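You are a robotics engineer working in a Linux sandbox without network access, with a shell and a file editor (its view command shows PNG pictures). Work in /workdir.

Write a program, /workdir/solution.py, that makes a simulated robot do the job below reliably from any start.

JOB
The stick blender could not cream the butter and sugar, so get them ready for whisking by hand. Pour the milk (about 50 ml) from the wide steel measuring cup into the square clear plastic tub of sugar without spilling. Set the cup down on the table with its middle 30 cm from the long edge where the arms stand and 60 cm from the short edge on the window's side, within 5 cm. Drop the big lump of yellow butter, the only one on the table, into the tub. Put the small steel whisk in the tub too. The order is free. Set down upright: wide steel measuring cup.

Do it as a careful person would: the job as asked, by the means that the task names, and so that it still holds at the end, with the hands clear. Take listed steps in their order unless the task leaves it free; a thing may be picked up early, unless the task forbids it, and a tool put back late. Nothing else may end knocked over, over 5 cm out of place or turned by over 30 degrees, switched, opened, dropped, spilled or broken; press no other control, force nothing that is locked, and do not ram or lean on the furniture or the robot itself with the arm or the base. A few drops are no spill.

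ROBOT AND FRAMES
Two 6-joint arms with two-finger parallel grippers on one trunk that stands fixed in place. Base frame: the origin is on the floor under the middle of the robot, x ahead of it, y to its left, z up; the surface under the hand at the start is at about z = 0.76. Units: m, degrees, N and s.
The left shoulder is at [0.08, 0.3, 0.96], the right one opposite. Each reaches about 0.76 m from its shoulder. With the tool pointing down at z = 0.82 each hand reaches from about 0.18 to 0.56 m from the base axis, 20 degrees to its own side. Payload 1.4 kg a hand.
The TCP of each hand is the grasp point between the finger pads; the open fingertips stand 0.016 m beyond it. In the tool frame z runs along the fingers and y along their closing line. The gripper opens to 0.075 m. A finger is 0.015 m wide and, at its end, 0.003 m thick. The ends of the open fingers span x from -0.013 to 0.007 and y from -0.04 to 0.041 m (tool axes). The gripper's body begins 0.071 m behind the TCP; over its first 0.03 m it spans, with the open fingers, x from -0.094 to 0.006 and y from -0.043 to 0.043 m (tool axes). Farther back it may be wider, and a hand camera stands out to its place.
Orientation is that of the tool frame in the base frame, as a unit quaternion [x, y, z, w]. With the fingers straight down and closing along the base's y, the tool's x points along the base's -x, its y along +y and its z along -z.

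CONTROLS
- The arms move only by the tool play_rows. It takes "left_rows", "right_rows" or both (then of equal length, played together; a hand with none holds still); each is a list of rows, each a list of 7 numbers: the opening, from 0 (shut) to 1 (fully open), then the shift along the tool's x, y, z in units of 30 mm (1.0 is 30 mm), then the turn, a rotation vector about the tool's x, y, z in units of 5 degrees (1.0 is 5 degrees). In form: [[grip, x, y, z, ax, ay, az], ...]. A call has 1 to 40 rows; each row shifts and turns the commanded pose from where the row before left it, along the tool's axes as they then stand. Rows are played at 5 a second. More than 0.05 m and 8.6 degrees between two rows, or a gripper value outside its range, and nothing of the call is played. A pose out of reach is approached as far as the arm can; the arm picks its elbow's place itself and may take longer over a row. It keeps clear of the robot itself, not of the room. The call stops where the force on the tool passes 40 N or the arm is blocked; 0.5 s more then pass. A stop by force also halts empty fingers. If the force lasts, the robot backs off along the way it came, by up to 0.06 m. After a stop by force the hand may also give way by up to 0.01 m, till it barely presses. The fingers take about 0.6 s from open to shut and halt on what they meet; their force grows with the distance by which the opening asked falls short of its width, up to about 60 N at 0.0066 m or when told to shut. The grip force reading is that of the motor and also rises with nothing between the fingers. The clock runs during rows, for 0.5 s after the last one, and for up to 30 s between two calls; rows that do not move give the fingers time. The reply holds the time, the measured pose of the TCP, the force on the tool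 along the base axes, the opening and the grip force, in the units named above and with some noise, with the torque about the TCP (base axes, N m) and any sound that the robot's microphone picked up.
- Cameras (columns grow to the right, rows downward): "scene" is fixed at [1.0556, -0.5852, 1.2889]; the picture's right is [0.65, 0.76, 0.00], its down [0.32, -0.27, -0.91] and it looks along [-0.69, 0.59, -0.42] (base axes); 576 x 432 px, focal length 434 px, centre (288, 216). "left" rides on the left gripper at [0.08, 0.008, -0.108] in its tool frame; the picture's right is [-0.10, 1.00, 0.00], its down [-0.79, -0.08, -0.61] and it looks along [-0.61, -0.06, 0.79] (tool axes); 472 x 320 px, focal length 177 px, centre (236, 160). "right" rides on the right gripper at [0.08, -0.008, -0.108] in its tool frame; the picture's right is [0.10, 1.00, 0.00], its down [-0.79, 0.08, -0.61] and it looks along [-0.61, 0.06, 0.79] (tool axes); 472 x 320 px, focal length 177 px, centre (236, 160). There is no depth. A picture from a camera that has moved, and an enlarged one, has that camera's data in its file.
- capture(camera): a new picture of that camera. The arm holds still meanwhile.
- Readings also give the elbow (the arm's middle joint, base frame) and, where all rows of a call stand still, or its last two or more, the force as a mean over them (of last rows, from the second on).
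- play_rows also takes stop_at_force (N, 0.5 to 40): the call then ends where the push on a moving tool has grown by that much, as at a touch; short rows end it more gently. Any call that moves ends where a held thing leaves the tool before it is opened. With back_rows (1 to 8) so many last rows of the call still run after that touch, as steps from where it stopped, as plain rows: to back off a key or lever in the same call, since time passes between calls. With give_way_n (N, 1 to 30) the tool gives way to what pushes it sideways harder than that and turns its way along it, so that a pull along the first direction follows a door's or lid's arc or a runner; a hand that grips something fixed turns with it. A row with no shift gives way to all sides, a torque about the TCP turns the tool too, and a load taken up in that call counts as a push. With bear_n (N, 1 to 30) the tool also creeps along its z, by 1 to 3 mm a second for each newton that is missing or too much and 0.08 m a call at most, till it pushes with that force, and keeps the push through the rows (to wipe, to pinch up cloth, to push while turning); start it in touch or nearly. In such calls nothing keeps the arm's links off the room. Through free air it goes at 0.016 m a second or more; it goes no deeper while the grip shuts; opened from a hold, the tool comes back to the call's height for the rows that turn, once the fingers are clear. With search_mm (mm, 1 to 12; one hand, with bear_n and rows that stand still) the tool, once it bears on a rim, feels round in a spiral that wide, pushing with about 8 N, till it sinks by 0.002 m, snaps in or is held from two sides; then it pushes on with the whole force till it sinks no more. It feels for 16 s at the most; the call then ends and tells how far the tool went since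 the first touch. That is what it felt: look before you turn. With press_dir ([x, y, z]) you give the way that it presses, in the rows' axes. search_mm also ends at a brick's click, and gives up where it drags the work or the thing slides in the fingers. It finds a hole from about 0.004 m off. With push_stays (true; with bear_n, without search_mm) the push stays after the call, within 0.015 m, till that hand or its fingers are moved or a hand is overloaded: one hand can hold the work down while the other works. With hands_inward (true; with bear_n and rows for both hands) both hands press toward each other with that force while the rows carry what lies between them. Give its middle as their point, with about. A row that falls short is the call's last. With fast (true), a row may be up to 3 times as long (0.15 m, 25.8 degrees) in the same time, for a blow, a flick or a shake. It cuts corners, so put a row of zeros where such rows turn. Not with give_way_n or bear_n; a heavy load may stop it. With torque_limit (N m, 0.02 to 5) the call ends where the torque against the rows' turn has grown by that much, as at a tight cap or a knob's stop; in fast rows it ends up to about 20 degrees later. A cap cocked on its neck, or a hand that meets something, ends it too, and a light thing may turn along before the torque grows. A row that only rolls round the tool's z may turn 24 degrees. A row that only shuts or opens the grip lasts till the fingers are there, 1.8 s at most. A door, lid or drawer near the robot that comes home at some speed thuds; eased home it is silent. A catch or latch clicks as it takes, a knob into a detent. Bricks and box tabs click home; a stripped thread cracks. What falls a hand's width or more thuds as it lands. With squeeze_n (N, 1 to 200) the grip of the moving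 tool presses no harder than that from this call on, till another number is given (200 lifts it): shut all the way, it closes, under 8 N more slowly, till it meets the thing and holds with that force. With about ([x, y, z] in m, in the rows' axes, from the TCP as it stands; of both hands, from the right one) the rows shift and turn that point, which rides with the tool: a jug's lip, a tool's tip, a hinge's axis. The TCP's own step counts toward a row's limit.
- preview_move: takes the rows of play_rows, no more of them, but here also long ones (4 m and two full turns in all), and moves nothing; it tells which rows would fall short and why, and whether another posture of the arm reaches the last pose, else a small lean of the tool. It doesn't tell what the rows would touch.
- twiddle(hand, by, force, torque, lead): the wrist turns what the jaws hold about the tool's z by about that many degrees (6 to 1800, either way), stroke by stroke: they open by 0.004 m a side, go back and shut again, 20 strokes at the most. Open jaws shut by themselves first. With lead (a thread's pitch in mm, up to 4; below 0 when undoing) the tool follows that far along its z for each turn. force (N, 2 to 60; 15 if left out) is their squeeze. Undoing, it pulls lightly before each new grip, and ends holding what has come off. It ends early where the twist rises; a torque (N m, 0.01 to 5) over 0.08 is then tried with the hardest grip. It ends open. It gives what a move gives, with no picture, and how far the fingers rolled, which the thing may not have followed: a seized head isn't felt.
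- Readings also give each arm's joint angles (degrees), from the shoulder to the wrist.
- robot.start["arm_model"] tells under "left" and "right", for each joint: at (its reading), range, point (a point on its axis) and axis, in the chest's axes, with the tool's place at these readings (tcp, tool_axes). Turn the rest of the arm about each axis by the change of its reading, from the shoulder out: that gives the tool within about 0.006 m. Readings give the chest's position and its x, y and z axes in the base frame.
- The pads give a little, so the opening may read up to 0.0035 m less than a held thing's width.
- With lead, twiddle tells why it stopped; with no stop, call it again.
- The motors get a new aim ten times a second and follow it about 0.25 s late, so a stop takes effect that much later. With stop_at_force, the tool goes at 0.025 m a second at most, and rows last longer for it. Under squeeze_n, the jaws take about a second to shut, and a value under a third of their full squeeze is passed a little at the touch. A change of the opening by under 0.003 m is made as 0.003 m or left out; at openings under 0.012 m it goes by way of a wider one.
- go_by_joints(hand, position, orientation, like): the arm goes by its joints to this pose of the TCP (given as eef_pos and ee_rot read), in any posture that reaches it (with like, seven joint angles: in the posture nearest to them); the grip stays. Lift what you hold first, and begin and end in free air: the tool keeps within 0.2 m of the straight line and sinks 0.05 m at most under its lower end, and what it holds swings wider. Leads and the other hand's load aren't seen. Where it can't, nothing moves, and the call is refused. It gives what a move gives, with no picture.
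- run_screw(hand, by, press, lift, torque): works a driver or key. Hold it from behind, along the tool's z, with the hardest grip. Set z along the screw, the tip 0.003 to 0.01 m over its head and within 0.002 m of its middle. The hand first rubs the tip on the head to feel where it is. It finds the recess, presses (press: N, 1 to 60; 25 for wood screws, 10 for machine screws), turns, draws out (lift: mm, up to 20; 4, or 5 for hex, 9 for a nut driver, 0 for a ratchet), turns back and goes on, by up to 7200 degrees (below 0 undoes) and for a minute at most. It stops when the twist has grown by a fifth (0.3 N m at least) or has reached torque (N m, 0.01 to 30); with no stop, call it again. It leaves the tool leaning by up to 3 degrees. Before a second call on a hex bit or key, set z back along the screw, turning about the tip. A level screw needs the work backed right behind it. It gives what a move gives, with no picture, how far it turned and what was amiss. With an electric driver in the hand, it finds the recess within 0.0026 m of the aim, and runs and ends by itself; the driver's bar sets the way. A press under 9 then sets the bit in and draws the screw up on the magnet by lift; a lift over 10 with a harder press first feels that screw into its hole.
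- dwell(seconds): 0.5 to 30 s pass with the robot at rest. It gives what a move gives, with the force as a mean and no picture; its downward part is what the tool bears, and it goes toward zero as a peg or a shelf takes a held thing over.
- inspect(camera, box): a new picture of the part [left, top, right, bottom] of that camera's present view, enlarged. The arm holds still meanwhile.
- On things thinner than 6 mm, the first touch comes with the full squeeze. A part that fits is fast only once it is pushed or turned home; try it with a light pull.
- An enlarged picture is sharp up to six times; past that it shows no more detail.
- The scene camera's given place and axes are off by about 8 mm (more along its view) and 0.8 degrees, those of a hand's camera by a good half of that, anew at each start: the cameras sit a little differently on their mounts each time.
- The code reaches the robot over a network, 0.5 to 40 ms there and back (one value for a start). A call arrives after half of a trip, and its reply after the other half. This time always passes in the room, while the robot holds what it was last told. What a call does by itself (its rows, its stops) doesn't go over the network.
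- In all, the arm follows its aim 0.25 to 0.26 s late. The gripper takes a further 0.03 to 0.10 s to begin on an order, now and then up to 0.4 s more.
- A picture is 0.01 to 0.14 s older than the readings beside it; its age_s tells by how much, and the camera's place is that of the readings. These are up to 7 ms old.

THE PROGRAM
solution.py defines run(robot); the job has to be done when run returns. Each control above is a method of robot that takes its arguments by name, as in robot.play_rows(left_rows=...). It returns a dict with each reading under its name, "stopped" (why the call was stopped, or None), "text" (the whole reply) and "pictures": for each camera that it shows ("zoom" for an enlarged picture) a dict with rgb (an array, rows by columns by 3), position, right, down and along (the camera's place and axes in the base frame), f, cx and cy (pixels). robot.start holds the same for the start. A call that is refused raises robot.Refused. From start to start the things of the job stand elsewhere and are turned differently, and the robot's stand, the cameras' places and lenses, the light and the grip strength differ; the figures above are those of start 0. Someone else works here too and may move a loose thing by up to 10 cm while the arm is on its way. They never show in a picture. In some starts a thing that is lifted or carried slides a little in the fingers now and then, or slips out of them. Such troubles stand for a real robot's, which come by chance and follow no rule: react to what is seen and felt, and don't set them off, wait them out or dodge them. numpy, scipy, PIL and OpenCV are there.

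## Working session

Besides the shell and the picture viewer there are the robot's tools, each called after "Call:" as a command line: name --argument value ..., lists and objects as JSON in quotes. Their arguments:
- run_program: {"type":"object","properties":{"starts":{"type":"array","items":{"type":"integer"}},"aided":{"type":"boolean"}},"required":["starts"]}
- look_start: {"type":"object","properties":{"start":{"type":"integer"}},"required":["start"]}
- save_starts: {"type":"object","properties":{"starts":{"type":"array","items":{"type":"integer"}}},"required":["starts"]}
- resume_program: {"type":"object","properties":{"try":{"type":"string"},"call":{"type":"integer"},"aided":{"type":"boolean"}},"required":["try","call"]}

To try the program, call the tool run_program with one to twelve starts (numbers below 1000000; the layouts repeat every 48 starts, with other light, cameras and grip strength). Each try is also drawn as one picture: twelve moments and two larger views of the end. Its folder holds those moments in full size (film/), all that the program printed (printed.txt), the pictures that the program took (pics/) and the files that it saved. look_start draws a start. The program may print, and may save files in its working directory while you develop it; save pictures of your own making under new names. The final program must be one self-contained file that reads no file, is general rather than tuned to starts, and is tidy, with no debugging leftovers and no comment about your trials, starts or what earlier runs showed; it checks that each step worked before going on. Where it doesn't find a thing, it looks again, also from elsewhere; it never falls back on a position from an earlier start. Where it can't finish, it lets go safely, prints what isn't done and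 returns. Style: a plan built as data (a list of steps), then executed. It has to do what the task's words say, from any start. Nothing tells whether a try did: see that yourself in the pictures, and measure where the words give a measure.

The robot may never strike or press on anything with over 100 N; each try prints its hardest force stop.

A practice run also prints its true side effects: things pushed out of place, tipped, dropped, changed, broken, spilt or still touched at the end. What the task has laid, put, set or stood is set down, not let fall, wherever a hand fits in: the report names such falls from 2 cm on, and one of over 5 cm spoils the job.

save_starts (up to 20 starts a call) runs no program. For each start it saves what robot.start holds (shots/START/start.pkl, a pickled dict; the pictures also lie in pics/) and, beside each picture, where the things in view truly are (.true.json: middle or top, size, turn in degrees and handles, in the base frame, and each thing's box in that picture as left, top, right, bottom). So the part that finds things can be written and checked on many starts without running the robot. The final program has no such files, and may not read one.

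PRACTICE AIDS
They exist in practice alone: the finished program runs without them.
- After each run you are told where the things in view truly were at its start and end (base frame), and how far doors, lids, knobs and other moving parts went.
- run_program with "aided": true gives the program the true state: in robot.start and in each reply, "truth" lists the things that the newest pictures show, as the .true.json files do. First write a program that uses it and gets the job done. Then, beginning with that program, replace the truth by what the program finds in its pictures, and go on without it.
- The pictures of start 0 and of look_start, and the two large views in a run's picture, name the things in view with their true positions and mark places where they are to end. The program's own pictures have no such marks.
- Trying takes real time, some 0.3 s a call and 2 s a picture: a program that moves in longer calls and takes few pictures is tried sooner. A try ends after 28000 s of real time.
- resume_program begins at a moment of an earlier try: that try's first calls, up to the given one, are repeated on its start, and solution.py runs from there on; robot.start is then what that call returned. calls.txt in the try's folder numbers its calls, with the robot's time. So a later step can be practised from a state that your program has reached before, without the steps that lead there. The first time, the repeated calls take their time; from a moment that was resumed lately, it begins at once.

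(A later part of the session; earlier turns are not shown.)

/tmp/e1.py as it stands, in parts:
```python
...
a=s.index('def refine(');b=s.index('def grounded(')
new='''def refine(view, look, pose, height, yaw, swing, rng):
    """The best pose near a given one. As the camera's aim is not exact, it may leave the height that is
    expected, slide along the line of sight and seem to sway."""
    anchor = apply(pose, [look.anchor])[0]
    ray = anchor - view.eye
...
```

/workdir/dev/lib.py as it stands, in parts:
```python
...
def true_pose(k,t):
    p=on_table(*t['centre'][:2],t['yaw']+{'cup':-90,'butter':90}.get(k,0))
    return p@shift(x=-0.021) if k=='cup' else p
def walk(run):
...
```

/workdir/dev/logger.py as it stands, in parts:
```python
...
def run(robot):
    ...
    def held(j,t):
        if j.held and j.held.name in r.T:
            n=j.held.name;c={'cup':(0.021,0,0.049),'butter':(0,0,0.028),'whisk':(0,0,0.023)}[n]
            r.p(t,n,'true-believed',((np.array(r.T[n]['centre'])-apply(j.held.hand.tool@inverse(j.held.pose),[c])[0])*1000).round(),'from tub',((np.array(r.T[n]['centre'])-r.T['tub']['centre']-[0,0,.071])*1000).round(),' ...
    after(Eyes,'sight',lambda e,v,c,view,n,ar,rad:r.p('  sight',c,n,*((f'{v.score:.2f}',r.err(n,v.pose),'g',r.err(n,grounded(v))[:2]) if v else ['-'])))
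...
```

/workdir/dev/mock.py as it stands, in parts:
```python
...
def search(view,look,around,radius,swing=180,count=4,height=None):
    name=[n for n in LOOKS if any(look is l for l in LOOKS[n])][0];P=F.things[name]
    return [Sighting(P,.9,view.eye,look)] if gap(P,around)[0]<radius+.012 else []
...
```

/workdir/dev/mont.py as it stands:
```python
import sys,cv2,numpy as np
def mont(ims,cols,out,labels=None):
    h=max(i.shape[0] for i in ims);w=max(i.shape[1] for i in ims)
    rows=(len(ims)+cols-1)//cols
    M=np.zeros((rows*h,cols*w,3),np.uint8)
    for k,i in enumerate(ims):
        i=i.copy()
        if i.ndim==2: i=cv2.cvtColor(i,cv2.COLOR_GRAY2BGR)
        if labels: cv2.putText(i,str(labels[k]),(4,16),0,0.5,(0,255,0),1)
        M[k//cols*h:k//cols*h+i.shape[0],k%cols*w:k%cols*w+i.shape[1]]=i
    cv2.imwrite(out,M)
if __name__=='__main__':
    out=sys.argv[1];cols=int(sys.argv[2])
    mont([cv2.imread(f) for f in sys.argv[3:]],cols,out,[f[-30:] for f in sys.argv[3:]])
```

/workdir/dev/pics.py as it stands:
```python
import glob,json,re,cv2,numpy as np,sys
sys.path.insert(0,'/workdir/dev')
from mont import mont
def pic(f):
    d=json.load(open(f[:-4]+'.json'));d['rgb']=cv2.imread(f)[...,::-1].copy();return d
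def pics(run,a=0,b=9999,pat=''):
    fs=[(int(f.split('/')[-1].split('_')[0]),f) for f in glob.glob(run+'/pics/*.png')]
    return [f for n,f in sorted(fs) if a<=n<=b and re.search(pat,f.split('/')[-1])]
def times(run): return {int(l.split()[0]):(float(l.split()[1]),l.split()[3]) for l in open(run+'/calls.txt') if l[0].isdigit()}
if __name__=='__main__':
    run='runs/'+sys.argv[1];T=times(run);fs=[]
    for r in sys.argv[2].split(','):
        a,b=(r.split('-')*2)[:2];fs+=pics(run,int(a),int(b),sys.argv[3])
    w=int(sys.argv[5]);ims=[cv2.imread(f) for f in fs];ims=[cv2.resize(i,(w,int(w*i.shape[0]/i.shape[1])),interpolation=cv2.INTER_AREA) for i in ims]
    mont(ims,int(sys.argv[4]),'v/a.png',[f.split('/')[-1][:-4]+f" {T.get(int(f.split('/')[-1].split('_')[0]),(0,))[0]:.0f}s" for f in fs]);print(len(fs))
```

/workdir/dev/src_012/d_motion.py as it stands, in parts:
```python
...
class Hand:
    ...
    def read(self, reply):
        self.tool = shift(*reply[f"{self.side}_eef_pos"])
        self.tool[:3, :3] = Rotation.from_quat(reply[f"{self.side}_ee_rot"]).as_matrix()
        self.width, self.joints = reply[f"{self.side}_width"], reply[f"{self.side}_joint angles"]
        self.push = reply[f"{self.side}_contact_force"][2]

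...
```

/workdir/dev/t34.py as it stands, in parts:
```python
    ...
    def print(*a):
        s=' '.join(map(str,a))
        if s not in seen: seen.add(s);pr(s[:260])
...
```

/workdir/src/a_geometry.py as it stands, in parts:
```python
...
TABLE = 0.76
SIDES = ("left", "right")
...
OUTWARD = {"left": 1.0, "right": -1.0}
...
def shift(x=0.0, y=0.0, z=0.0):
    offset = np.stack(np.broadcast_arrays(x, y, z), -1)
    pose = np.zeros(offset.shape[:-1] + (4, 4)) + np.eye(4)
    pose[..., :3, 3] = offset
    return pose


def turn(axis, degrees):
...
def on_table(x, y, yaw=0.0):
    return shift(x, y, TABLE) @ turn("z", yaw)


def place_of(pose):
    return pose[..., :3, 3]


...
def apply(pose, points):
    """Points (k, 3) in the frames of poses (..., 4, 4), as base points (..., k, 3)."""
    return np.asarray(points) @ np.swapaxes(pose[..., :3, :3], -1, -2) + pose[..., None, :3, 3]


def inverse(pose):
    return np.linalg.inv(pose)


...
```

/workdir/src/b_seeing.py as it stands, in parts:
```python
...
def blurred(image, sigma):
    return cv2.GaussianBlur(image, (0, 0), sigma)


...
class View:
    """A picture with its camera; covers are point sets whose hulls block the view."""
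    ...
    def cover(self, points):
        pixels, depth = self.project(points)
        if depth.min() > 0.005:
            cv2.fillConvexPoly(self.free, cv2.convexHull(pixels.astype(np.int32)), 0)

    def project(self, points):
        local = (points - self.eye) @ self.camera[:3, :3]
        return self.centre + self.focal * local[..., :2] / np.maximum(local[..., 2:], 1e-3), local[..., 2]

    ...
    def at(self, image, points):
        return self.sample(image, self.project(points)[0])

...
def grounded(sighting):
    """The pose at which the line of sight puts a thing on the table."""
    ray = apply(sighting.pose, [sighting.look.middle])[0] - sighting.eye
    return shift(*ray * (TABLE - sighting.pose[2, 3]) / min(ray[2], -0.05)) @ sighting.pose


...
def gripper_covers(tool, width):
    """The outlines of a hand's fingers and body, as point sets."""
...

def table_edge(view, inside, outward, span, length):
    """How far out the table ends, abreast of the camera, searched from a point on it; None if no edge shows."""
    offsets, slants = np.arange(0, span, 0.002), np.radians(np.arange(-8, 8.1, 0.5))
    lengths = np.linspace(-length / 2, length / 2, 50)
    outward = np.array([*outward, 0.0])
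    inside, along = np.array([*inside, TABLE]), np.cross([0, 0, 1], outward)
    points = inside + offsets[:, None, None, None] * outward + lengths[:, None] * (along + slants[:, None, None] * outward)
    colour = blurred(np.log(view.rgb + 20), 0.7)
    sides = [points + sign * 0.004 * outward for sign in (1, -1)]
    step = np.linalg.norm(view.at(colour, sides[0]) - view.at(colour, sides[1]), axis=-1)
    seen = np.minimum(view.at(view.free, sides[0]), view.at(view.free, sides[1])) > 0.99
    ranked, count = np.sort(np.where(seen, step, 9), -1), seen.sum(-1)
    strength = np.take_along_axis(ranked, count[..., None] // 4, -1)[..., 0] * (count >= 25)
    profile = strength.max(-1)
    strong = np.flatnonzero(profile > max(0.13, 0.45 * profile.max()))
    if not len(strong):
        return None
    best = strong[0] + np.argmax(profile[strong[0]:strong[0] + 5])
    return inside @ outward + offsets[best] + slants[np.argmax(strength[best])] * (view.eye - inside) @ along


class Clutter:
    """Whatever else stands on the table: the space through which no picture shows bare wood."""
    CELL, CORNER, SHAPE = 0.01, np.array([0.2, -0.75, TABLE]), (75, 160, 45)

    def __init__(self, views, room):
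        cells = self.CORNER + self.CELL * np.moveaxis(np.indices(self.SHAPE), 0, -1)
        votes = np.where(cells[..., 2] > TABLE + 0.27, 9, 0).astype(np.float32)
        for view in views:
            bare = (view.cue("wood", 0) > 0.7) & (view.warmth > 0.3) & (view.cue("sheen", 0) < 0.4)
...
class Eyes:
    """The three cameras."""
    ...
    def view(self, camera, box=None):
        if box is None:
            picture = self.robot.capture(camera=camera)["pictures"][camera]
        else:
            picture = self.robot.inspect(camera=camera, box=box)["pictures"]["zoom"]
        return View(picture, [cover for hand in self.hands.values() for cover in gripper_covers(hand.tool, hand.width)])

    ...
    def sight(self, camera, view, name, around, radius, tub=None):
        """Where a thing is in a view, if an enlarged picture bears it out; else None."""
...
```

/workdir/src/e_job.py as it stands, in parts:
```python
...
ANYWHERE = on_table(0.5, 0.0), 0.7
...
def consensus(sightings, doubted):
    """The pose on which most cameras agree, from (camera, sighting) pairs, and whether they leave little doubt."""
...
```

```bash
cd /workdir; for r in runs/011_* runs/012_*; do [ -f $r/dev.txt ] || continue; echo "== ${r#runs/} $(grep -m1 FOUND $r/dev.txt | sed 's/.*FOUND //; s/butter.*//') $(grep -c 'TUB MOVED' $r/dev.txt)"; grep "at tub" $r/dev.txt | grep -v butter | awk '{$1="";print}' | sed 's/at tub//; s/true-believed/tb/; s/\.//g; s/from tub/ft/' | head -4; done | cut -c1-90 | paste -sd' ' | sed 's/== /\n/g; s/  */ /g' | cut -c1-230
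```

```text
011_start10 tub [0 2 0 1] 0 t152 cup tb [ -8 5 -25] ft [-54 2 59] tilt 3 t156 cup tb [ -9 5 -25] ft [-61 -7 54] tilt 3 t314 whisk tb [-5 -2 13] ft [-13 0 138] tilt 81 t316 whisk tb [-6 -2 14] ft [-12 1 51] tilt 81 
011_start11 tub [16 -4 0 2] 0 t143 cup tb [-7 5 2] ft [-15 57 92] tilt 3 t146 cup tb [-7 6 2] ft [-11 55 82] tilt 3 t229 whisk tb [-4 -0 4] ft [ 17 2 126] tilt 72 t232 whisk tb [-3 -0 4] ft [17 2 36] tilt 72 
011_start12 tub [ 4 -5 0 -6] 2 t133 cup tb [-11 -1 1] ft [-53 36 91] tilt 5 t135 cup tb [-11 -1 1] ft [-47 35 83] tilt 4 t220 whisk tb [ 8 -4 -12] ft [ 11 -13 113] tilt 80 t224 whisk tb [ 7 -3 -11] ft [ 9 -13 23] tilt 80 
011_start13 tub [ 9 2 0 -2] 0 t133 cup tb [ 2 2 -3] ft [ -5 -49 72] tilt 4 t136 cup tb [ 2 3 -3] ft [ -1 -48 79] tilt 3 t218 whisk tb [ -1 -3 -13] ft [ 4 1 110] tilt 78 t221 whisk tb [ -1 -4 -12] ft [ 4 1 24] tilt 78 
011_start14 tub [-5 -8 0 3] 0 t129 cup tb [3 2 2] ft [-34 47 90] tilt 3 t132 cup tb [3 2 2] ft [-29 43 81] tilt 4 
011_start15 tub [15 -6 0 4] 0 t128 cup tb [-13 -16 2] ft [ -4 -75 80] tilt 3 t132 cup tb [-13 -16 2] ft [ -2 -76 80] tilt 3 t244 whisk tb [ 8 -7 -27] ft [ 17 -16 100] tilt 86 t248 whisk tb [ 8 -7 -27] ft [ 18 -15 11] tilt 86 
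011_start2 tub [-19 -4 0 -1] 0 t131 cup tb [-4 0 3] ft [-75 25 90] tilt 1 t135 cup tb [-4 1 2] ft [-69 25 81] tilt 1 t211 whisk tb [-4 1 -1] ft [-30 -5 126] tilt 81 t215 whisk tb [-2 -1 -1] ft [-25 -4 34] tilt 84 
011_start29 tub [-4 -6 0 -1] 0 t136 cup tb [10 -5 5] ft [-26 43 96] tilt 4 t140 cup tb [ 9 -6 5] ft [-21 39 89] tilt 3 t298 whisk tb [ -5 -5 -10] ft [-16 -15 116] tilt 92 t301 whisk tb [-6 -4 -9] ft [-18 -15 27] tilt 92 
011_start4 tub [-3 -4 0 1] 0 t143 cup tb [-4 0 5] ft [-15 -62 92] tilt 1 t147 cup tb [-3 -1 5] ft [-10 -63 87] tilt 1 t233 whisk tb [ 0 2 -10] ft [-17 7 107] tilt 79 t238 whisk tb [ -0 2 -11] ft [-22 6 20] tilt 79 
011_start5 tub [ 8 -5 0 -1] 0 t101 cup tb [-4 -2 6] ft [ -3 -63 94] tilt 0 t103 cup tb [-4 -2 5] ft [ -3 -63 83] tilt 0 t188 whisk tb [-5 -4 -9] ft [ 10 -10 113] tilt 72 t194 whisk tb [ -6 -4 -10] ft [ 9 -10 22] tilt 72 
011_start8 tub [ 2 -14 0 0] 0 t131 cup tb [-6 -7 8] ft [ 6 -79 97] tilt 5 t133 cup tb [-6 -8 7] ft [ 7 -80 84] tilt 5 t213 whisk tb [ -5 -4 -14] ft [ -5 -25 107] tilt 80 t216 whisk tb [ -3 -5 -14] ft [ -2 -24 23] tilt 81 
011_start9 tub [ 5 5 0 -3] 0 t129 cup tb [-7 -9 3] ft [ 7 -61 93] tilt 3 t131 cup tb [-8 -9 2] ft [ 9 -62 86] tilt 3 t212 whisk tb [ 1 -7 -23] ft [-2 -3 99] tilt 96 t214 whisk tb [ 2 -6 -22] ft [-2 -3 16] tilt 97 
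012_start14 0 
012_start16 tub [ 1 -7 0 3] 0 t111 cup tb [-2 7 -2] ft [-40 41 118] tilt 2 t235 whisk tb [-1 -3 4] ft [ -9 -3 170] tilt 81 t240 whisk tb [-2 -4 3] ft [-12 -5 35] tilt 81 
012_start18 tub [19 -8 0 4] 0 t265 cup tb [-11 17 -0] ft [ 6 63 120] tilt 2 t361 whisk tb [-11 2 -20] ft [ 2 -11 146] tilt 104 t366 whisk tb [-11 0 -19] ft [ 0 -14 12] tilt 104 
012_start19 tub [-1 -1 0 1] 0 t245 cup tb [-2 -2 -1] ft [ -7 -60 116] tilt 3 t350 whisk tb [ 4 3 -6] ft [ -1 1 162] tilt 86 t354 whisk tb [ 4 2 -6] ft [-4 0 32] tilt 86 
012_start20 tub [-3 -1 0 0] 0 t99 cup tb [-6 2 2] ft [ 4 58 124] tilt 1 t272 whisk tb [ 3 -2 1] ft [ -5 -2 169] tilt 80 t276 whisk tb [ 4 -3 1] ft [-5 -4 40] tilt 80 
012_start21 tub [-6 12 0 5] 0 t368 cup tb [-0 0 4] ft [-47 54 125] tilt 4 t543 whisk tb [ 10 -9 -14] ft [ 0 3 157] tilt 86 t548 whisk tb [ 11 -10 -14] ft [-1 2 24] tilt 86 
012_start22 tub [-10 4 0 2] 0 t298 cup tb [-1 2 4] ft [ -7 -51 124] tilt 2 
012_start23 tub [12 12 0 -3] 0 t301 cup tb [-9 -6 1] ft [ -2 -52 122] tilt 1 t453 whisk tb [ 10 -5 -29] ft [ 19 11 136] tilt 80 t461 whisk tb [ 8 -5 -25] ft [23 9 21] tilt 81 
012_start24 tub [-8 8 0 1] 0 t159 cup tb [-10 -1 8] ft [-52 54 129] tilt 4 t321 whisk tb [ 4 2 -19] ft [ -9 9 146] tilt 91 t327 whisk tb [ 2 -1 -17] ft [-10 6 19] tilt 91 
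012_start25 tub [ 0 -9 0 -5] 0 t144 cup tb [4 7 2] ft [ 16 -58 123] tilt 3 t183 cup tb [4 8 2] ft [ 12 -58 122] tilt 4 t298 whisk tb [3 3 5] ft [-13 -11 168] tilt 94 t302 whisk tb [3 3 4] ft [-13 -12 38] tilt 95 
012_start26 tub [-9 -3 0 -7] 0 
012_start27 tub [-3 3 0 -2] 0
```

```bash
cd /workdir; cat > dev/un.py <<'E'
# helpers for unaided runs (pictures only)
exec(open('/workdir/dev/lib.py').read())
from pics import pic,pics
import os
def mount(side):
    s=OUTWARD[side];M=shift(0.08,0.008*s,-0.108);M[:3,:3]=Rotation.from_matrix(np.array([[-0.10*s,1,0],[-0.79,-0.08*s,-0.61],[-0.61,-0.06*s,0.79]]).T).as_matrix();return M
def uview(f,cam=None,width=.075):
    p=pic(f);cam=cam or f.split('_')[-1][:-4];v=View(p)
    if cam!='scene':
        v.tool=v.camera@inverse(mount(cam))
        for c in gripper_covers(v.tool,width): v.cover(c)
    v.cam=cam;v.p=p;return v
class ZR:
    def inspect(s,camera,box):
        p=s.p;l,t,r,b=box;H,W=p['rgb'].shape[:2];k=min(W/(r-l),H/(b-t))
        return {'pictures':{'zoom':dict(p,rgb=cv2.resize(p['rgb'][t:b,l:r],None,fx=k,fy=k,interpolation=cv2.INTER_CUBIC),f=p['f']*k,cx=(p['cx']-l)*k,cy=(p['cy']-t)*k)}}
HH=namedtuple('H','tool width')
def eyes_for(v):
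    r=ZR();r.p=v.p;return Eyes(r,{v.cam:HH(v.tool,.075)} if v.cam!='scene' else {})
TUB={36:(.455,.326,-43),37:(.582,.043,-103),38:(.701,-.175,81),39:(.607,-.13,-37),40:(.565,-.118,122),41:(.531,.035,-28)}
E
cat > dev/t60.py <<'E'
exec(open('dev/un.py').read())
for s in eval(sys.argv[1]):
    T=on_table(*TUB[s]);sg=[];out=[]
    for f in pics(f'runs/016_start{s}',1,999,'left|right|scene')[:7]:
        v=uview(f);seen=eyes_for(v).sight(v.cam,v,'tub',*ANYWHERE)
        if seen: sg.append((v.cam,seen));out.append(f"{v.cam[0]} {seen.score:.2f} {((place_of(seen.pose)-place_of(T))*1000).round().astype(int)} g{((place_of(grounded(seen))-place_of(T))*1000).round().astype(int)[:2]}")
    print(s,((place_of(consensus(sg,[])[0])-place_of(T))*1000).round()[:2],*out,sep=' | ')
E
export OMP_NUM_THREADS=1; python3 dev/t60.py '[36,37,38]' & python3 dev/t60.py '[39,40,41]'; wait
echo; for r in runs/011_* runs/012_*; do [ -f $r/dev.txt ] && grep -B1 "CHECK cup_is_at_goal" $r/dev.txt | grep sight | head -1 | awk '{$1="";$2="";$3="";print}'; done | tr -s ' ' | paste -sd'|'
```

```text
39 | [12.  9.] | r 0.60 [-196  413    8] g[-189  429] | r 0.88 [-6  1 23] g[17  6] | r 0.58 [ 14 427 -28] g[-30 344] | l 0.58 [ -49 -192   76] g[ 101 -413] | l 0.84 [-13   7 -18] g[-28  25] | l 0.57 [ 14 -74 -18] g[-14 -27] | s 0.92 [15  0 -6] g[20  8]
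40 | [-20.   2.] | r 0.71 [-16  -2  -2] g[-19  -3] | r 0.88 [ -6 -10   0] g[ -6 -10] | r 0.70 [  2  15 -30] g[-39 -27] | l 0.75 [-15 -18  -6] g[-23 -10] | l 0.97 [-15   5  -1] g[-15   5] | l 0.58 [-165 -150   -9] g[-173 -122] | s 0.82 [-27  17   0] g[-27  17]
41 | [10. -7.] | r 0.60 [ 79 486 -42] g[ 22 385] | r 0.86 [ 9  7 21] g[26 24] | r 0.73 [  5 -10   6] g[13  2] | l 0.94 [ 7 -2 12] g[16 -8] | l 0.71 [ 6 17 18] g[ 34 -18] | s 0.90 [13  7 15] g[ -7 -20]
36 | [ 6. -0.] | r 0.73 [  6  20 -37] g[-27 -48] | r 0.78 [ -6 -19 -19] g[-14 -50] | r 0.68 [-18   3 -27] g[-41 -81] | l 0.58 [166  65   3] g[169  67] | l 0.82 [ 4 20  4] g[ 8 17] | s 0.95 [-1 23 19] g[13  3]
37 | [-2. -0.] | r 0.56 [247 631 -32] g[179 535] | r 0.85 [-5  4  5] g[0 9] | r 0.62 [-46 187 -56] g[-109   52] | l 0.86 [-6 -6  0] g[-6 -6] | l 0.69 [  2 -14 -20] g[-28  22] | s 0.79 [16 -7  7] g[ 4 -7]
38 | [ -3. -20.] | r 0.58 [-311  441   -4] g[-314  434] | r 0.88 [-2 -9  7] g[ 7 -9] | r 0.72 [  4 -11 -25] g[-44 -39] | l 0.50 [-311  745   -8] g[-316  735] | l 0.75 [-25  -1  26] g[  9 -35] | l 0.58 [-26  23  20] g[ 18 -36] | s 0.61 [2 0 8] g[ -7 -13]

 left cup 0.87 [-1 1 3 5] g [1 1]| left cup 0.88 [ 6 -9 -1 5] g [ 5 -9]| left cup 0.86 [ 2 -1 5 -9] g [ 6 -3]| left cup 0.88 [-9 0 4 1] g [-7 -1]| left cup 0.91 [-4 -6 9 0] g [ 5 -9]| left cup 0.84 [2 0 4 3] g [ 4 -1]| left cup 0.88 [-7 4 4 0] g [-5 3]| left cup 0.88 [ 1 3 9 -4] g [9 1]| left cup 0.86 [-3 -9 8 0] g [ 4 -12]| left cup 0.87 [-6 -5 8 1] g [ 1 -9]| left cup 0.90 [-7 0 8 -4] g [ 0 -3]| left cup 0.88 [ 5 -4 3 -2] g [ 8 -5]| left cup 0.94 [-1 -1 3 8] g [ 1 -2]| left cup 0.63 [ 22 6 15 -14] g [37 4]| left cup 0.89 [ 8 0 11 -9] g [15 -3]| left cup 0.78 [ 1 0 -7 -7] g [-5 1]| left cup 0.90 [ 0 1 -7 4] g [-4 3]| left cup 0.90 [1 0 5 1] g [ 4 -1]| left cup 0.83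 [ 0 -6 -27 14] g [-28 10]| left cup 0.86 [ -8 6 4 -10] g [-6 5]| left cup 0.83 [ 5 2 8 -9] g [13 -1]
```

```bash
cd /workdir; python3 - <<'E'
import sys;sys.path.insert(0,'dev')
from pics import *
run='runs/016_start38';T=times(run);fs=pics(run,1);C=[n for n,(t,k) in T.items() if k in('capture','inspect')];print(len(fs),len(C))
nm=dict(zip(C,fs));out=[]
for n,(t,k) in T.items():
    if t>640:
        f=nm.get(n,'').split('/')[-1][:-4]
        out.append('z' if 'zoom' in f else f"{f.replace('_','')[:4]}@{t:.0f}" if f else f".{t-T[n-1][0]:.1f}")
print(' '.join(out))
E
python3 dev/pics.py 016_start38 552-568,607-616,650-700 'scene' 4 1152 >/dev/null; python3 - <<'E'
import sys;sys.path.insert(0,'/workdir/dev')
from pics import *
fs=pics('/workdir/runs/016_start38',505,720,'scene');print([f[-13:-10] for f in fs])
mont([cv2.resize(cv2.imread(f)[60:400,0:340],None,fx=1.1,fy=1.1) for f in fs if f[-13:-10] not in('567','589','615','637')][:12],4,'/workdir/v/a.png',[f[-13:-10] for f in fs if f[-13:-10] not in('567','589','615','637')])
E
```

```text
302 302
.2.1 .2.2 519r@644 z .2.2 .1.4 523r@648 .1.4 .1.2 .2.0 .1.0 .0.9 .0.9 .0.8 .1.1 .2.8 .0.7 .1.2 .2.1 .2.0 538r@666 z .2.3 .1.1 542r@669 .1.5 .1.1 .2.1 .0.9 .1.0 .0.9 .0.7 .1.4 .2.7 552s@682 .6.4 .1.3 555s@689 .3.1 .1.3 558s@694 .1.9 .0.9 .0.8 .1.5 .1.5 .3.4 .3.3 566s@707 567s@707 z 569r@707 z .3.4 572l@711 z .2.1 575l@713 z .2.7 578l@716 z z .2.8 582r@720 .2.4 584r@723 z .2.7 587r@726 z 589s@727 z .4.1 592r@732 z .2.5 .1.1 .1.2 597r@737 .1.4 .1.2 .1.1 .2.1 .0.9 .1.0 .0.7 .1.3 .2.8 607s@750 .1.9 .0.8 .0.9 .1.3 .1.8 .3.3 614s@760 615s@760 z 617r@760 z .3.4 620l@763 z .2.1 623l@766 z .2.6 626l@769 z z .3.0 630r@773 .2.5 632r@776 z .2.7 635r@779 z 637s@780 .5.3 639r@786 z .2.0 .1.2 643r@789 .1.5 .1.1 .2.1 .0.9 .0.9 .0.8 .1.3 .2.8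 .2.5 .1.2 .2.1 .0.9 .1.0 .0.9 .0.8 .1.1 .2.1 .6.7 662r@820 z .2.5 .1.1 667r@824 .1.5 .1.3 .1.2 .2.0 .0.9 .1.0 .0.9 .0.7 .1.2 .2.7 678s@837 .6.0 680s@843 .3.1 .1.1 683s@847 .1.8 .0.9 .1.0 .0.9 .1.0 .0.9 .1.0 .0.9 .0.7 .1.2 .1.5 .3.9 .4.0 697s@867 698s@867 z 700r@867 z
['552', '555', '558', '566', '567', '589', '607', '614', '615', '637', '678', '680', '683', '697', '698']
```

View /workdir/v/a.png

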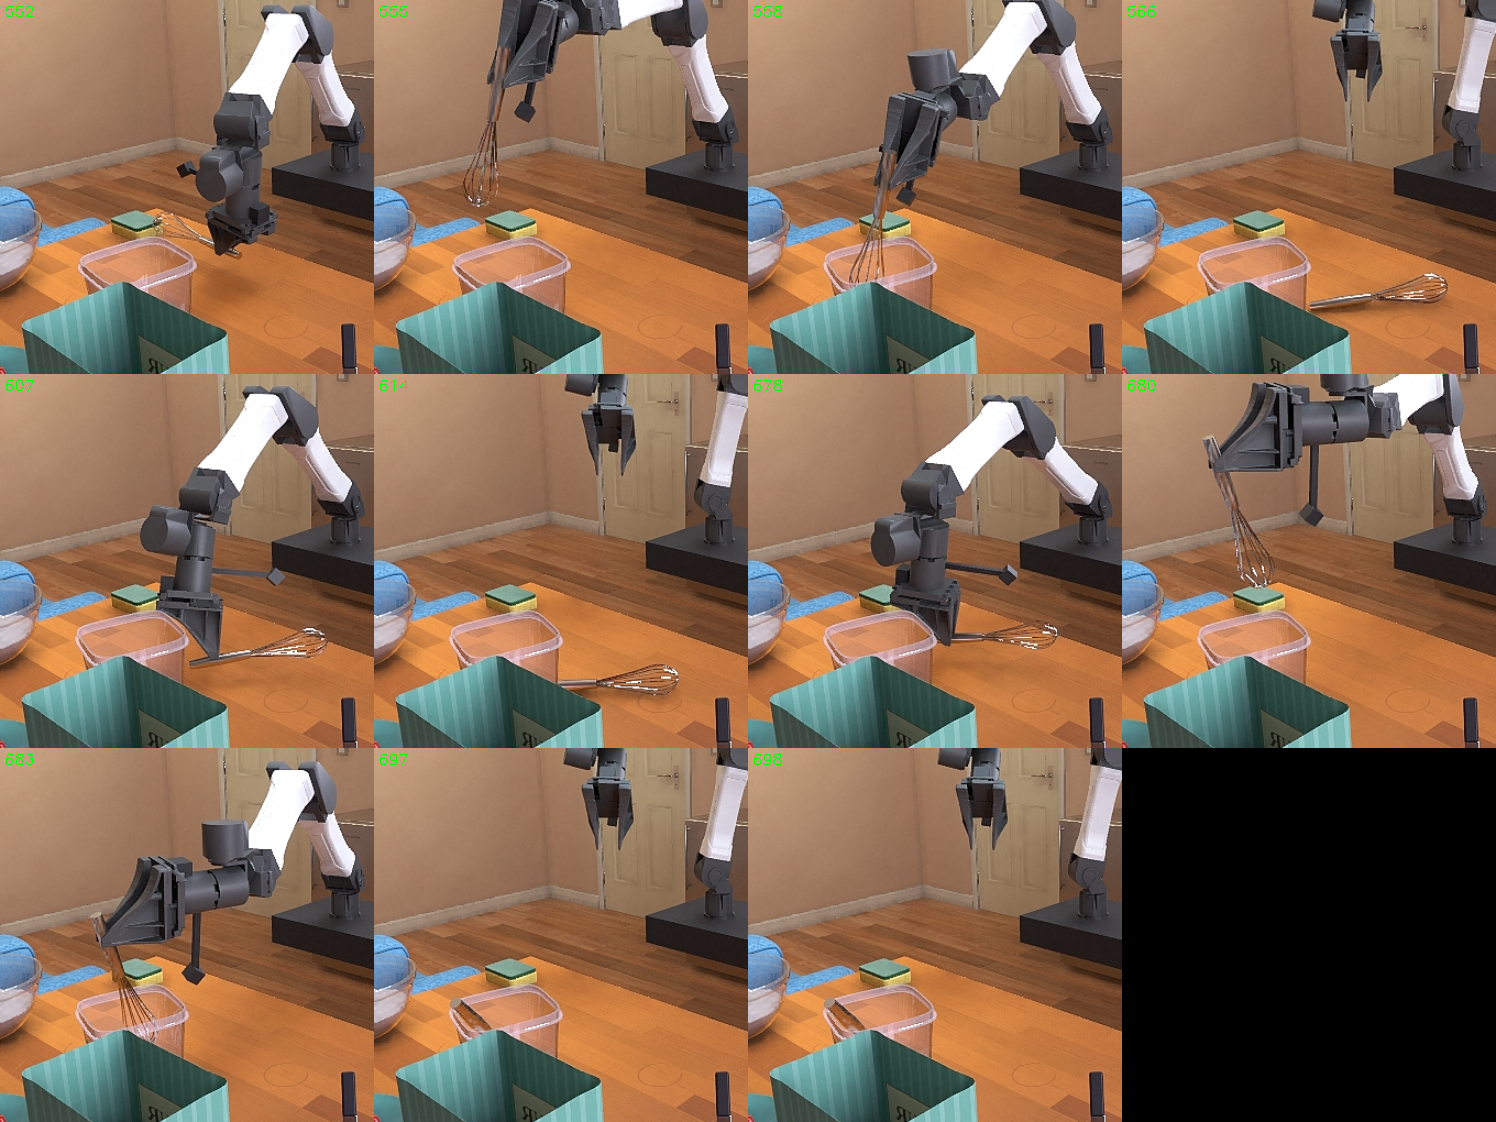

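```bash
cd /workdir; cp -r src dev/src_016; cat dev/ed.py; python3 - <<'E'
import sys;sys.path.insert(0,'dev')
from ed import *
s=open('src/b_seeing.py').read()
a=s.index('def table_edge(');b=s.index('class Clutter:')
s=s[:a]+'''Edge = namedtuple("Edge", "place slant strength")


def table_edge(view, axes, inside, outward, span, length):
    """Where the table ends abreast of the camera, searched from a point on it, all in the given axes; None if no edge shows."""
    offsets, slants = np.arange(0, span, 0.002), np.radians(np.arange(-8, 8.1, 0.5))
    lengths = np.linspace(-length / 2, length / 2, 50)
    outward = np.array([*outward, 0.0])
    inside, along = np.array([*inside, TABLE]), np.cross([0, 0, 1], outward)
    points = inside + offsets[:, None, None, None] * outward + lengths[:, None] * (along + slants[:, None, None] * outward)
    colour = blurred(np.log(view.rgb + 20), 0.7)
    sides = [apply(axes, points + sign * 0.004 * outward) for sign in (1, -1)]
    step = np.linalg.norm(view.at(colour, sides[0]) - view.at(colour, sides[1]), axis=-1)
    seen = np.minimum(view.at(view.free, sides[0]), view.at(view.free, sides[1])) > 0.99
    ranked, count = np.sort(np.where(seen, step, 9), -1), seen.sum(-1)
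    strength = np.take_along_axis(ranked, count[..., None] // 4, -1)[..., 0] * (count >= 25)
    profile = strength.max(-1)
    strong = np.flatnonzero(profile > max(0.13, 0.45 * profile.max()))
    if not len(strong):
        return None
    best = strong[0] + np.argmax(profile[strong[0]:strong[0] + 5])
    slant, abreast = slants[np.argmax(strength[best])], (view.eye @ axes[:3, :3] - inside) @ along
    return Edge(inside + abreast * along + (offsets[best] + slant * abreast) * outward, -np.degrees(slant), profile[best])


def near_edges(views, heading):
    """What each view shows of the table's near edge, if the table lies at about that heading from the robot."""
    axes = turn("z", heading)
    edges = [table_edge(view, axes, (0.42, (view.eye + [0.1, 0, 0]) @ axes[:3, 1]), (-1, 0), 0.3, 0.4) for view in views]
    return [edge for edge in edges if edge]


def table_heading(views):
    """The direction square to the near edge on which most views agree, or None."""
    lines = [(heading + edge.slant, edge.place @ turn("z", edge.slant)[:3, 0], edge.strength)
             for heading in range(-48, 49, 12) for edge in near_edges(views, heading)]
    if not lines:
        return None
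    headings, distances, strengths = np.array(lines).T
    agree = (np.abs(headings[:, None] - headings) < 5) & (np.abs(distances[:, None] - distances) < 0.05)
    return np.median(headings[agree[np.argmax(agree @ strengths)]])


'''+s[b:]
open('src/b_seeing.py','w').write(s)
E
cat > dev/t61.py <<'E'
exec(open('dev/un.py').read())
import time
def sets():
    for s,e,h in((36,.23,45),(37,.28,0),(38,.33,0),(39,.28,0),(40,.33,0),(41,.33,0)):
        fs=pics(f'runs/016_start{s}',1,999,'left|right');yield s,e,h,[uview(f) for f in fs[:6]]
    for run in sorted(glob.glob('runs/01[1234]*')):
        if not os.path.exists(run+'/log.pkl'): continue
        vs=[]
        for i,n,k,o,S in walk(run):
            if n=='capture' and k['camera']!='scene' and k['tag'].startswith('find - survey'):
                vs.append(View(o['pictures'][k['camera']],[c for s in SIDES for c in gripper_covers(S['tool'][s],S['width'][s])]));c=S['corner']
        if vs and c is not None: yield run[5:],c[0],0,vs
for j,(s,e,h,vs) in enumerate(sets()):
    if j%2!=int(sys.argv[1]): continue
    t=time.process_time();H=table_heading(vs);E=near_edges(vs,H);t=time.process_time()-t
    P=np.array([x.place for x in E]);ok=np.abs(P[:,0]-np.median(P[:,0]))<.04
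    print(s,f'head {H-h:.1f} edge {(np.median(P[:,0])-e)*1000:.0f} fit {H-h-np.degrees(np.polyfit(P[ok,1],P[ok,0],1)[0]):.1f}',' '.join(f'[{x.place[1]:.2f} {(x.place[0]-e)*1000:.0f} {x.slant+H-h:.0f} {x.strength:.1f}]' for x in E),f'{t:.1f}s',flush=True)
E
export OMP_NUM_THREADS=1; (python3 dev/t61.py 0 > v/o0.txt & python3 dev/t61.py 1 > v/o1.txt; wait); cat v/o0.txt v/o1.txt | cut -c1-190
```

```text
def edit(p,*pairs):
    s=open(p).read()
    for a,b in pairs:
        assert s.count(a)==1,(p,a,s.count(a))
        s=s.replace(a,b)
    open(p,'w').write(s)
def swap(p,a,b,new):
    s=open(p).read();i=s.index(a);j=s.index(b,i);open(p,'w').write(s[:i]+new+s[j:])
36 head -1.0 edge -1 fit -4.7 [-0.28 -20 2 0.4] [-0.36 -1 -5 0.1] [0.01 15 -0 0.2] 3.5s
38 head -3.0 edge 1 fit 0.0 [-0.20 12 -1 0.8] [0.22 -10 -1 0.8] 3.4s
40 head -3.2 edge -9 fit 0.4 [-0.20 5 2 0.7] [0.22 -22 -2 0.7] 3.3s
011_start10 head 2.5 edge -2 fit -1.4 [0.20 12 2 0.4] [-0.22 -16 2 0.3] 3.5s
011_start12 head -4.0 edge 8 fit 0.5 [-0.19 24 -2 0.7] [0.22 -8 -4 0.8] 3.8s
011_start14 head 2.5 edge -9 fit -2.2 [0.20 8 1 0.6] [-0.22 -26 1 0.7] 3.3s
011_start2 head -2.0 edge -13 fit -1.1 [-0.20 -10 2 0.6] [0.21 -16 -2 0.7] 3.2s
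011_start4 head -0.5 edge -2 fit -1.1 [0.21 -0 -1 0.6] [-0.20 -4 0 0.6] 3.4s
011_start8 head -3.8 edge 3 fit 2.7 [-0.20 27 3 0.6] [0.22 -20 -4 0.8] 3.5s
012_start16 head 5.0 edge -2 fit -1.0 [-0.22 -23 0 0.4] [0.19 20 5 0.5] 3.3s
012_start19 head 3.2 edge 27 fit -1.5 [-0.22 -8 2 0.5] [0.20 27 -3 0.6] [-0.43 115 11 0.2] 7.6s
012_start21 head 1.5 edge -1 fit 0.7 [-0.21 -4 2 0.3] [0.20 2 1 0.6] 3.4s
012_start23 head 2.5 edge -7 fit 6.1 [-0.22 6 -2 0.7] [0.20 -20 2 0.8] 3.1s
012_start25 head -3.8 edge 0 fit -1.6 [-0.19 8 -4 0.8] [0.22 -8 -3 0.8] 3.5s
37 head -4.5 edge 2 fit -0.5 [-0.19 17 2 0.7] [0.22 -12 -4 0.7] 3.6s
39 head -3.0 edge -7 fit 1.7 [-0.20 10 -1 0.6] [0.22 -24 -2 0.8] 3.3s
41 head 4.0 edge 7 fit 2.1 [-0.22 0 1 0.7] [0.19 14 4 0.8] 3.3s
011_start11 head 3.2 edge 5 fit 0.2 [-0.22 -6 2 0.4] [0.20 16 3 0.6] 3.5s
011_start13 head -4.0 edge -3 fit 1.7 [-0.19 18 -4 0.6] [0.22 -24 -0 0.7] 3.8s
011_start15 head -0.2 edge 11 fit 2.2 [-0.21 20 -1 0.3] [0.21 2 0 0.7] 3.3s
011_start29 head -2.5 edge 2 fit -0.3 [-0.20 10 -1 0.5] [0.22 -6 -1 0.7] 3.3s
011_start5 head 1.5 edge -3 fit -0.4 [-0.21 -10 -2 0.6] [0.20 4 2 0.7] 3.4s
011_start9 head -3.2 edge 9 fit 2.6 [-0.20 31 2 0.7] [0.22 -12 -3 0.9] 3.1s
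012_start18 head 3.5 edge 16 fit -2.1 [-0.22 -4 3 0.6] [0.19 36 -1 0.7] 3.0s
012_start20 head -3.8 edge -7 fit 0.4 [-0.19 8 -1 0.7] [0.22 -22 -4 0.8] 3.4s
012_start22 head 2.5 edge -1 fit -1.7 [0.20 14 0 0.4] [-0.22 -16 3 0.4] 7.3s
012_start24 head -4.2 edge -3 fit 1.6 [-0.19 18 -1 0.8] [0.22 -24 -5 0.9] 3.5s
```

```bash
cd /workdir; cat > dev/t62.py <<'E'
exec(open('dev/un.py').read())
fs=pics('runs/016_start36',1,999,'left|right|scene')[:11];ims=[]
C=on_table(-.368,.693,45)
for f in fs:
    v=uview(f);im=cv2.imread(f)
    for t in np.arange(0,1.35,.03):
        for p in((0,-t,0),(min(t,.9),0,0)):
            u,z=v.project(apply(C,[p])[0])
            if z>.05: cv2.circle(im,tuple(np.clip(u,-999,9999).astype(int).tolist()),1,(0,255,0),-1)
    ims.append(im[:320,:472] if v.cam!='scene' else cv2.resize(im,(426,320)))
mont(ims[:8]+ims[10:],3,'v/a.png',[f[-13:-4] for f in fs[:8]+fs[10:]])
E
python3 dev/t62.py
```

```text
(no output)
```

View /workdir/v/a.png

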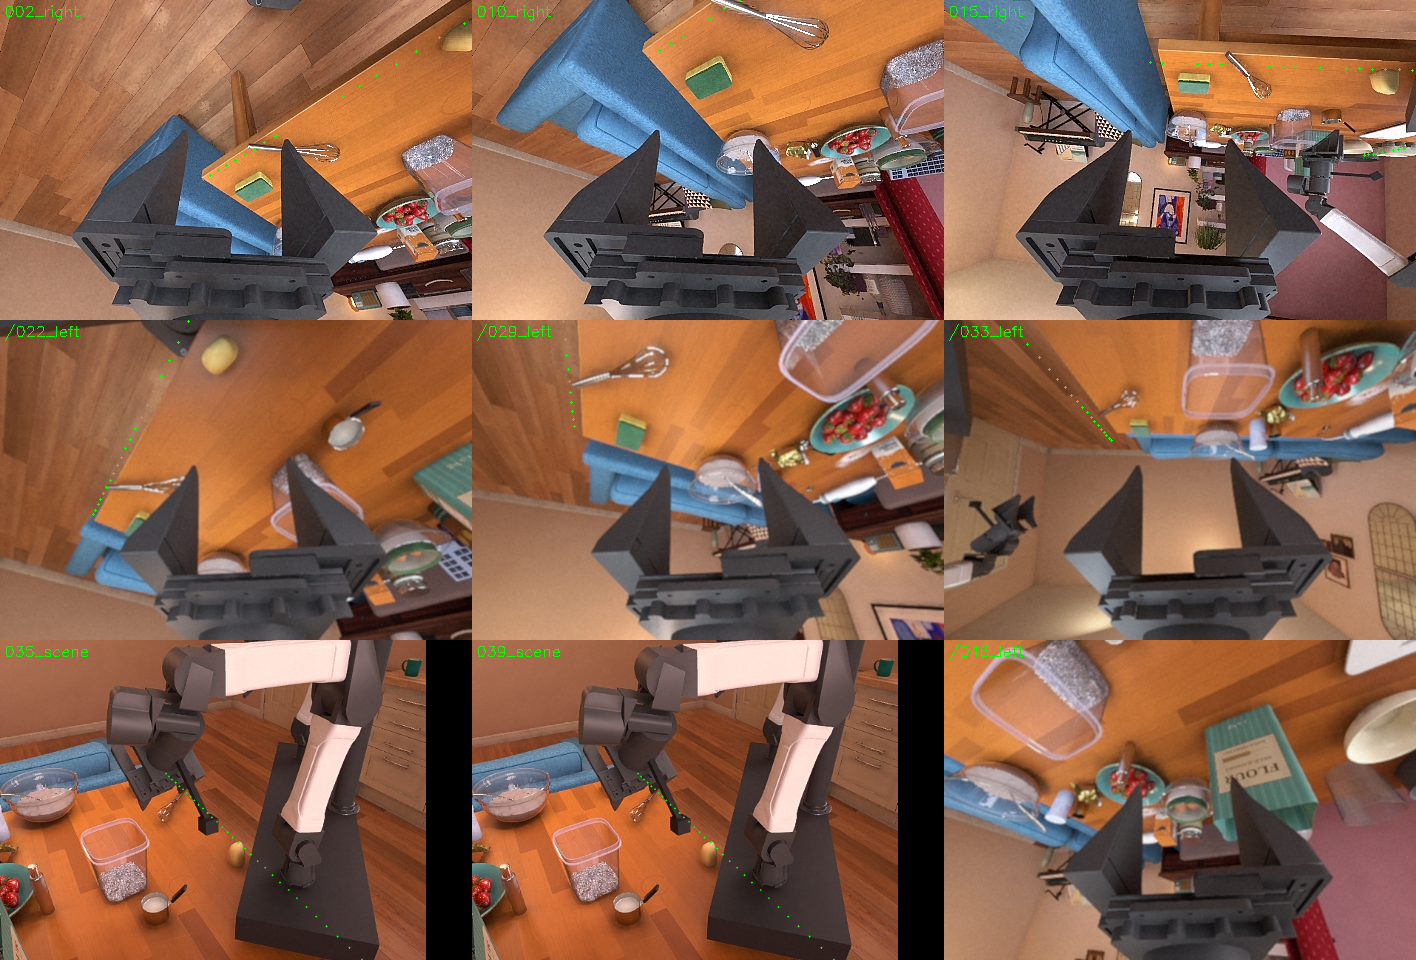

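```bash
cd /workdir; cat > dev/t63.py <<'E'
exec(open('dev/un.py').read())
import ast
rows=[]
for run in sorted(glob.glob('runs/01[0-5]*')):
    if not os.path.exists(run+'/log.pkl') or not os.path.exists(run+'/dev.txt'): continue
    eyes={};T=None
    for i,n,k,o,S in walk(run):
        if n in('capture','inspect'): eyes[i+1]=np.array(list(o['pictures'].values())[0]['position'])
        if 'tub' in S['T'] and T is None: T=true_pose('tub',S['T']['tub'])
        if i>130: break
    sg=[];found=None
    for l in open(run+'/dev.txt'):
        m=re.match(r'(\d+) t\d+ +sight (\w+) tub ([\d.]+) \[(.*?)\] g \[(.*?)\]',l)
        if m: sg.append((m[2],float(m[3]),np.array(m[4].split(),float),np.array(m[5].split(),float),eyes[int(m[1])]-place_of(T)))
        m=re.search(r'FOUND tub \[(.*?)\]',l)
        if m: found=np.array(m[1].split(),float)[:2];break
    if found is not None: rows.append((run[5:],found,sg))
for s in TUB:
    T=on_table(*TUB[s]);sg=[];ss=[]
    for f in pics(f'runs/016_start{s}',1,999,'left|right|scene')[:7]:
        v=uview(f);seen=eyes_for(v).sight(v.cam,v,'tub',*ANYWHERE)
        if seen: ss.append((v.cam,seen));sg.append((v.cam,seen.score,np.r_[(place_of(seen.pose)-place_of(T))*1000,0],(place_of(grounded(seen))-place_of(T))[:2]*1000,v.eye-place_of(T)))
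    rows.append((f'016_{s}',(place_of(consensus(ss,[])[0])-place_of(T))[:2]*1000,sg))
pickle.dump(rows,open('v/tubs.pkl','wb'));print(len(rows))
E
OMP_NUM_THREADS=1 python3 dev/t63.py; cat > dev/t64.py <<'E'
import pickle,numpy as np
rows=pickle.load(open('v/tubs.pkl','rb'));u={}
for r in rows: u.setdefault(r[0].split('_')[1].replace('start',''),r)
rows=list(u.values());print(len(rows))
def st(E): E=np.array(E);n=np.hypot(*E.T);return f'mean {E.mean(0).round(1)} rms {np.sqrt((E**2).mean(0)).round(1)} max {np.sort(n)[-3:].round()}'
print('now',st([r[1] for r in rows]))
for cam in('hand','scene'):
  for lo,hi in((.5,.65),(.65,.75),(.75,.85),(.85,1.2)):
    S=[s for r in rows for s in r[2] if (s[0]=='scene')==(cam=='scene') and lo<=s[1]<hi and np.hypot(*s[3])<80]
    if S: print(cam,lo,len(S),'U',st([s[2][:2] for s in S]),'G',st([s[3] for s in S]))
for a in(0,.3,.5,.7,1):
 for asc in(0.5,1):
  for p,sr in((1,.4),(2,.4),(2,.6)):
    E=[]
    for r in rows:
        S=[s for s in r[2] if np.hypot(*s[3])<80];cams=np.array([s[0] for s in S])
        w=np.array([(s[1]-.45)**p/(sr if s[0]=='scene' else np.linalg.norm(s[4]))**2 for s in S])/np.sqrt((cams[:,None]==cams).sum(1))
        E.append(np.average([(asc if s[0]=='scene' else a)*s[3]+(1-(asc if s[0]=='scene' else a))*s[2][:2] for s in S],0,w))
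    print(a,asc,p,sr,st(E))
E
python3 dev/t64.py
```

```text
39
33
now mean [ 2.1 -1.3] rms [9.6 7.3] max [20. 20. 21.]
hand 0.5 9 U mean [-5.7 14.2] rms [18.3 44.5] max [64. 65. 75.] G mean [-2.2  4.8] rms [13.5 33.9] max [41. 59. 65.]
hand 0.65 25 U mean [ 2.  -1.2] rms [11.9 13.2] max [25. 28. 35.] G mean [-10.6  -1.4] rms [21.7 23.4] max [50. 55. 58.]
hand 0.75 29 U mean [-3.8 -2.9] rms [19.4 20.8] max [ 26.  38. 120.] G mean [ 0.2 -3.8] rms [22.2 22.3] max [51. 51. 59.]
hand 0.85 64 U mean [-1.7  0.4] rms [10.4  6.9] max [24. 25. 25.] G mean [3.1 0.7] rms [15.5 10.8] max [35. 36. 38.]
scene 0.5 1 U mean [ 1.5 -0.1] rms [1.5 0.1] max [2.] G mean [ -6.6 -12.5] rms [ 6.6 12.5] max [14.]
scene 0.65 3 U mean [ 0.  -7.7] rms [23.7 17.8] max [17. 32. 37.] G mean [-9.  -7.7] rms [10.2  8.7] max [ 8. 15. 16.]
scene 0.75 11 U mean [ 1.9 -0.9] rms [13.9  9.5] max [18. 29. 31.] G mean [-2.3 -0.4] rms [13.4  8.9] max [16. 27. 32.]
scene 0.85 19 U mean [6.  3.4] rms [12.4 12.7] max [23. 26. 33.] G mean [ 2.4 -4.1] rms [12.8 12.6] max [24. 28. 30.]
0 0.5 1 0.4 mean [-0.1 -0. ] rms [6.1 5.4] max [14. 14. 17.]
0 0.5 2 0.4 mean [-0.2  0.1] rms [6.1 5.4] max [14. 15. 17.]
0 0.5 2 0.6 mean [-0.9  0.4] rms [5.6 4.8] max [12. 14. 14.]
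0 1 1 0.4 mean [-0.8 -0.9] rms [7.1 5.5] max [14. 15. 17.]
0 1 2 0.4 mean [-0.7 -0.9] rms [7.1 5.5] max [14. 15. 17.]
0 1 2 0.6 mean [-1.2 -0.1] rms [6.2 4.6] max [11. 13. 14.]
0.3 0.5 1 0.4 mean [ 0.7 -0.2] rms [6.7 5.5] max [15. 16. 18.]
0.3 0.5 2 0.4 mean [ 0.7 -0.1] rms [6.6 5.7] max [15. 17. 18.]
0.3 0.5 2 0.6 mean [0.3 0.3] rms [6.2 5.1] max [14. 15. 15.]
0.3 1 1 0.4 mean [ 0.1 -1. ] rms [7.5 5.7] max [16. 16. 18.]
0.3 1 2 0.4 mean [ 0.2 -1. ] rms [7.4 5.8] max [16. 16. 18.]
0.3 1 2 0.6 mean [ 0.  -0.3] rms [6.6 5. ] max [13. 15. 15.]
0.5 0.5 1 0.4 mean [ 1.3 -0.3] rms [7.3 5.7] max [16. 18. 19.]
0.5 0.5 2 0.4 mean [ 1.4 -0.2] rms [7.2 5.9] max [16. 18. 19.]
0.5 0.5 2 0.6 mean [1.1 0.2] rms [6.9 5.5] max [16. 16. 16.]
0.5 1 1 0.4 mean [ 0.6 -1.1] rms [8. 6.] max [17. 17. 19.]
0.5 1 2 0.4 mean [ 0.8 -1.1] rms [7.8 6.1] max [17. 18. 18.]
0.5 1 2 0.6 mean [ 0.8 -0.4] rms [7.3 5.5] max [16. 16. 16.]
0.7 0.5 1 0.4 mean [ 1.8 -0.4] rms [8.  6.1] max [17. 19. 19.]
0.7 0.5 2 0.4 mean [ 2.  -0.3] rms [7.8 6.3] max [17. 19. 20.]
0.7 0.5 2 0.6 mean [1.9 0.1] rms [7.9 6.1] max [16. 18. 18.]
0.7 1 1 0.4 mean [ 1.2 -1.2] rms [8.5 6.4] max [18. 19. 19.]
0.7 1 2 0.4 mean [ 1.5 -1.2] rms [8.4 6.5] max [18. 19. 20.]
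0.7 1 2 0.6 mean [ 1.6 -0.4] rms [8.1 6. ] max [17. 18. 18.]
1 0.5 1 0.4 mean [ 2.7 -0.5] rms [9.2 6.8] max [19. 20. 22.]
1 0.5 2 0.4 mean [ 2.9 -0.4] rms [9.  6.9] max [19. 19. 23.]
1 0.5 2 0.6 mean [3.1 0. ] rms [9.5 7. ] max [19. 20. 22.]
1 1 1 0.4 mean [ 2.1 -1.4] rms [9.6 7.2] max [20. 20. 21.]
1 1 2 0.4 mean [ 2.4 -1.4] rms [9.4 7.2] max [19. 19. 22.]
1 1 2 0.6 mean [ 2.8 -0.6] rms [9.6 7. ] max [20. 21. 21.]
```

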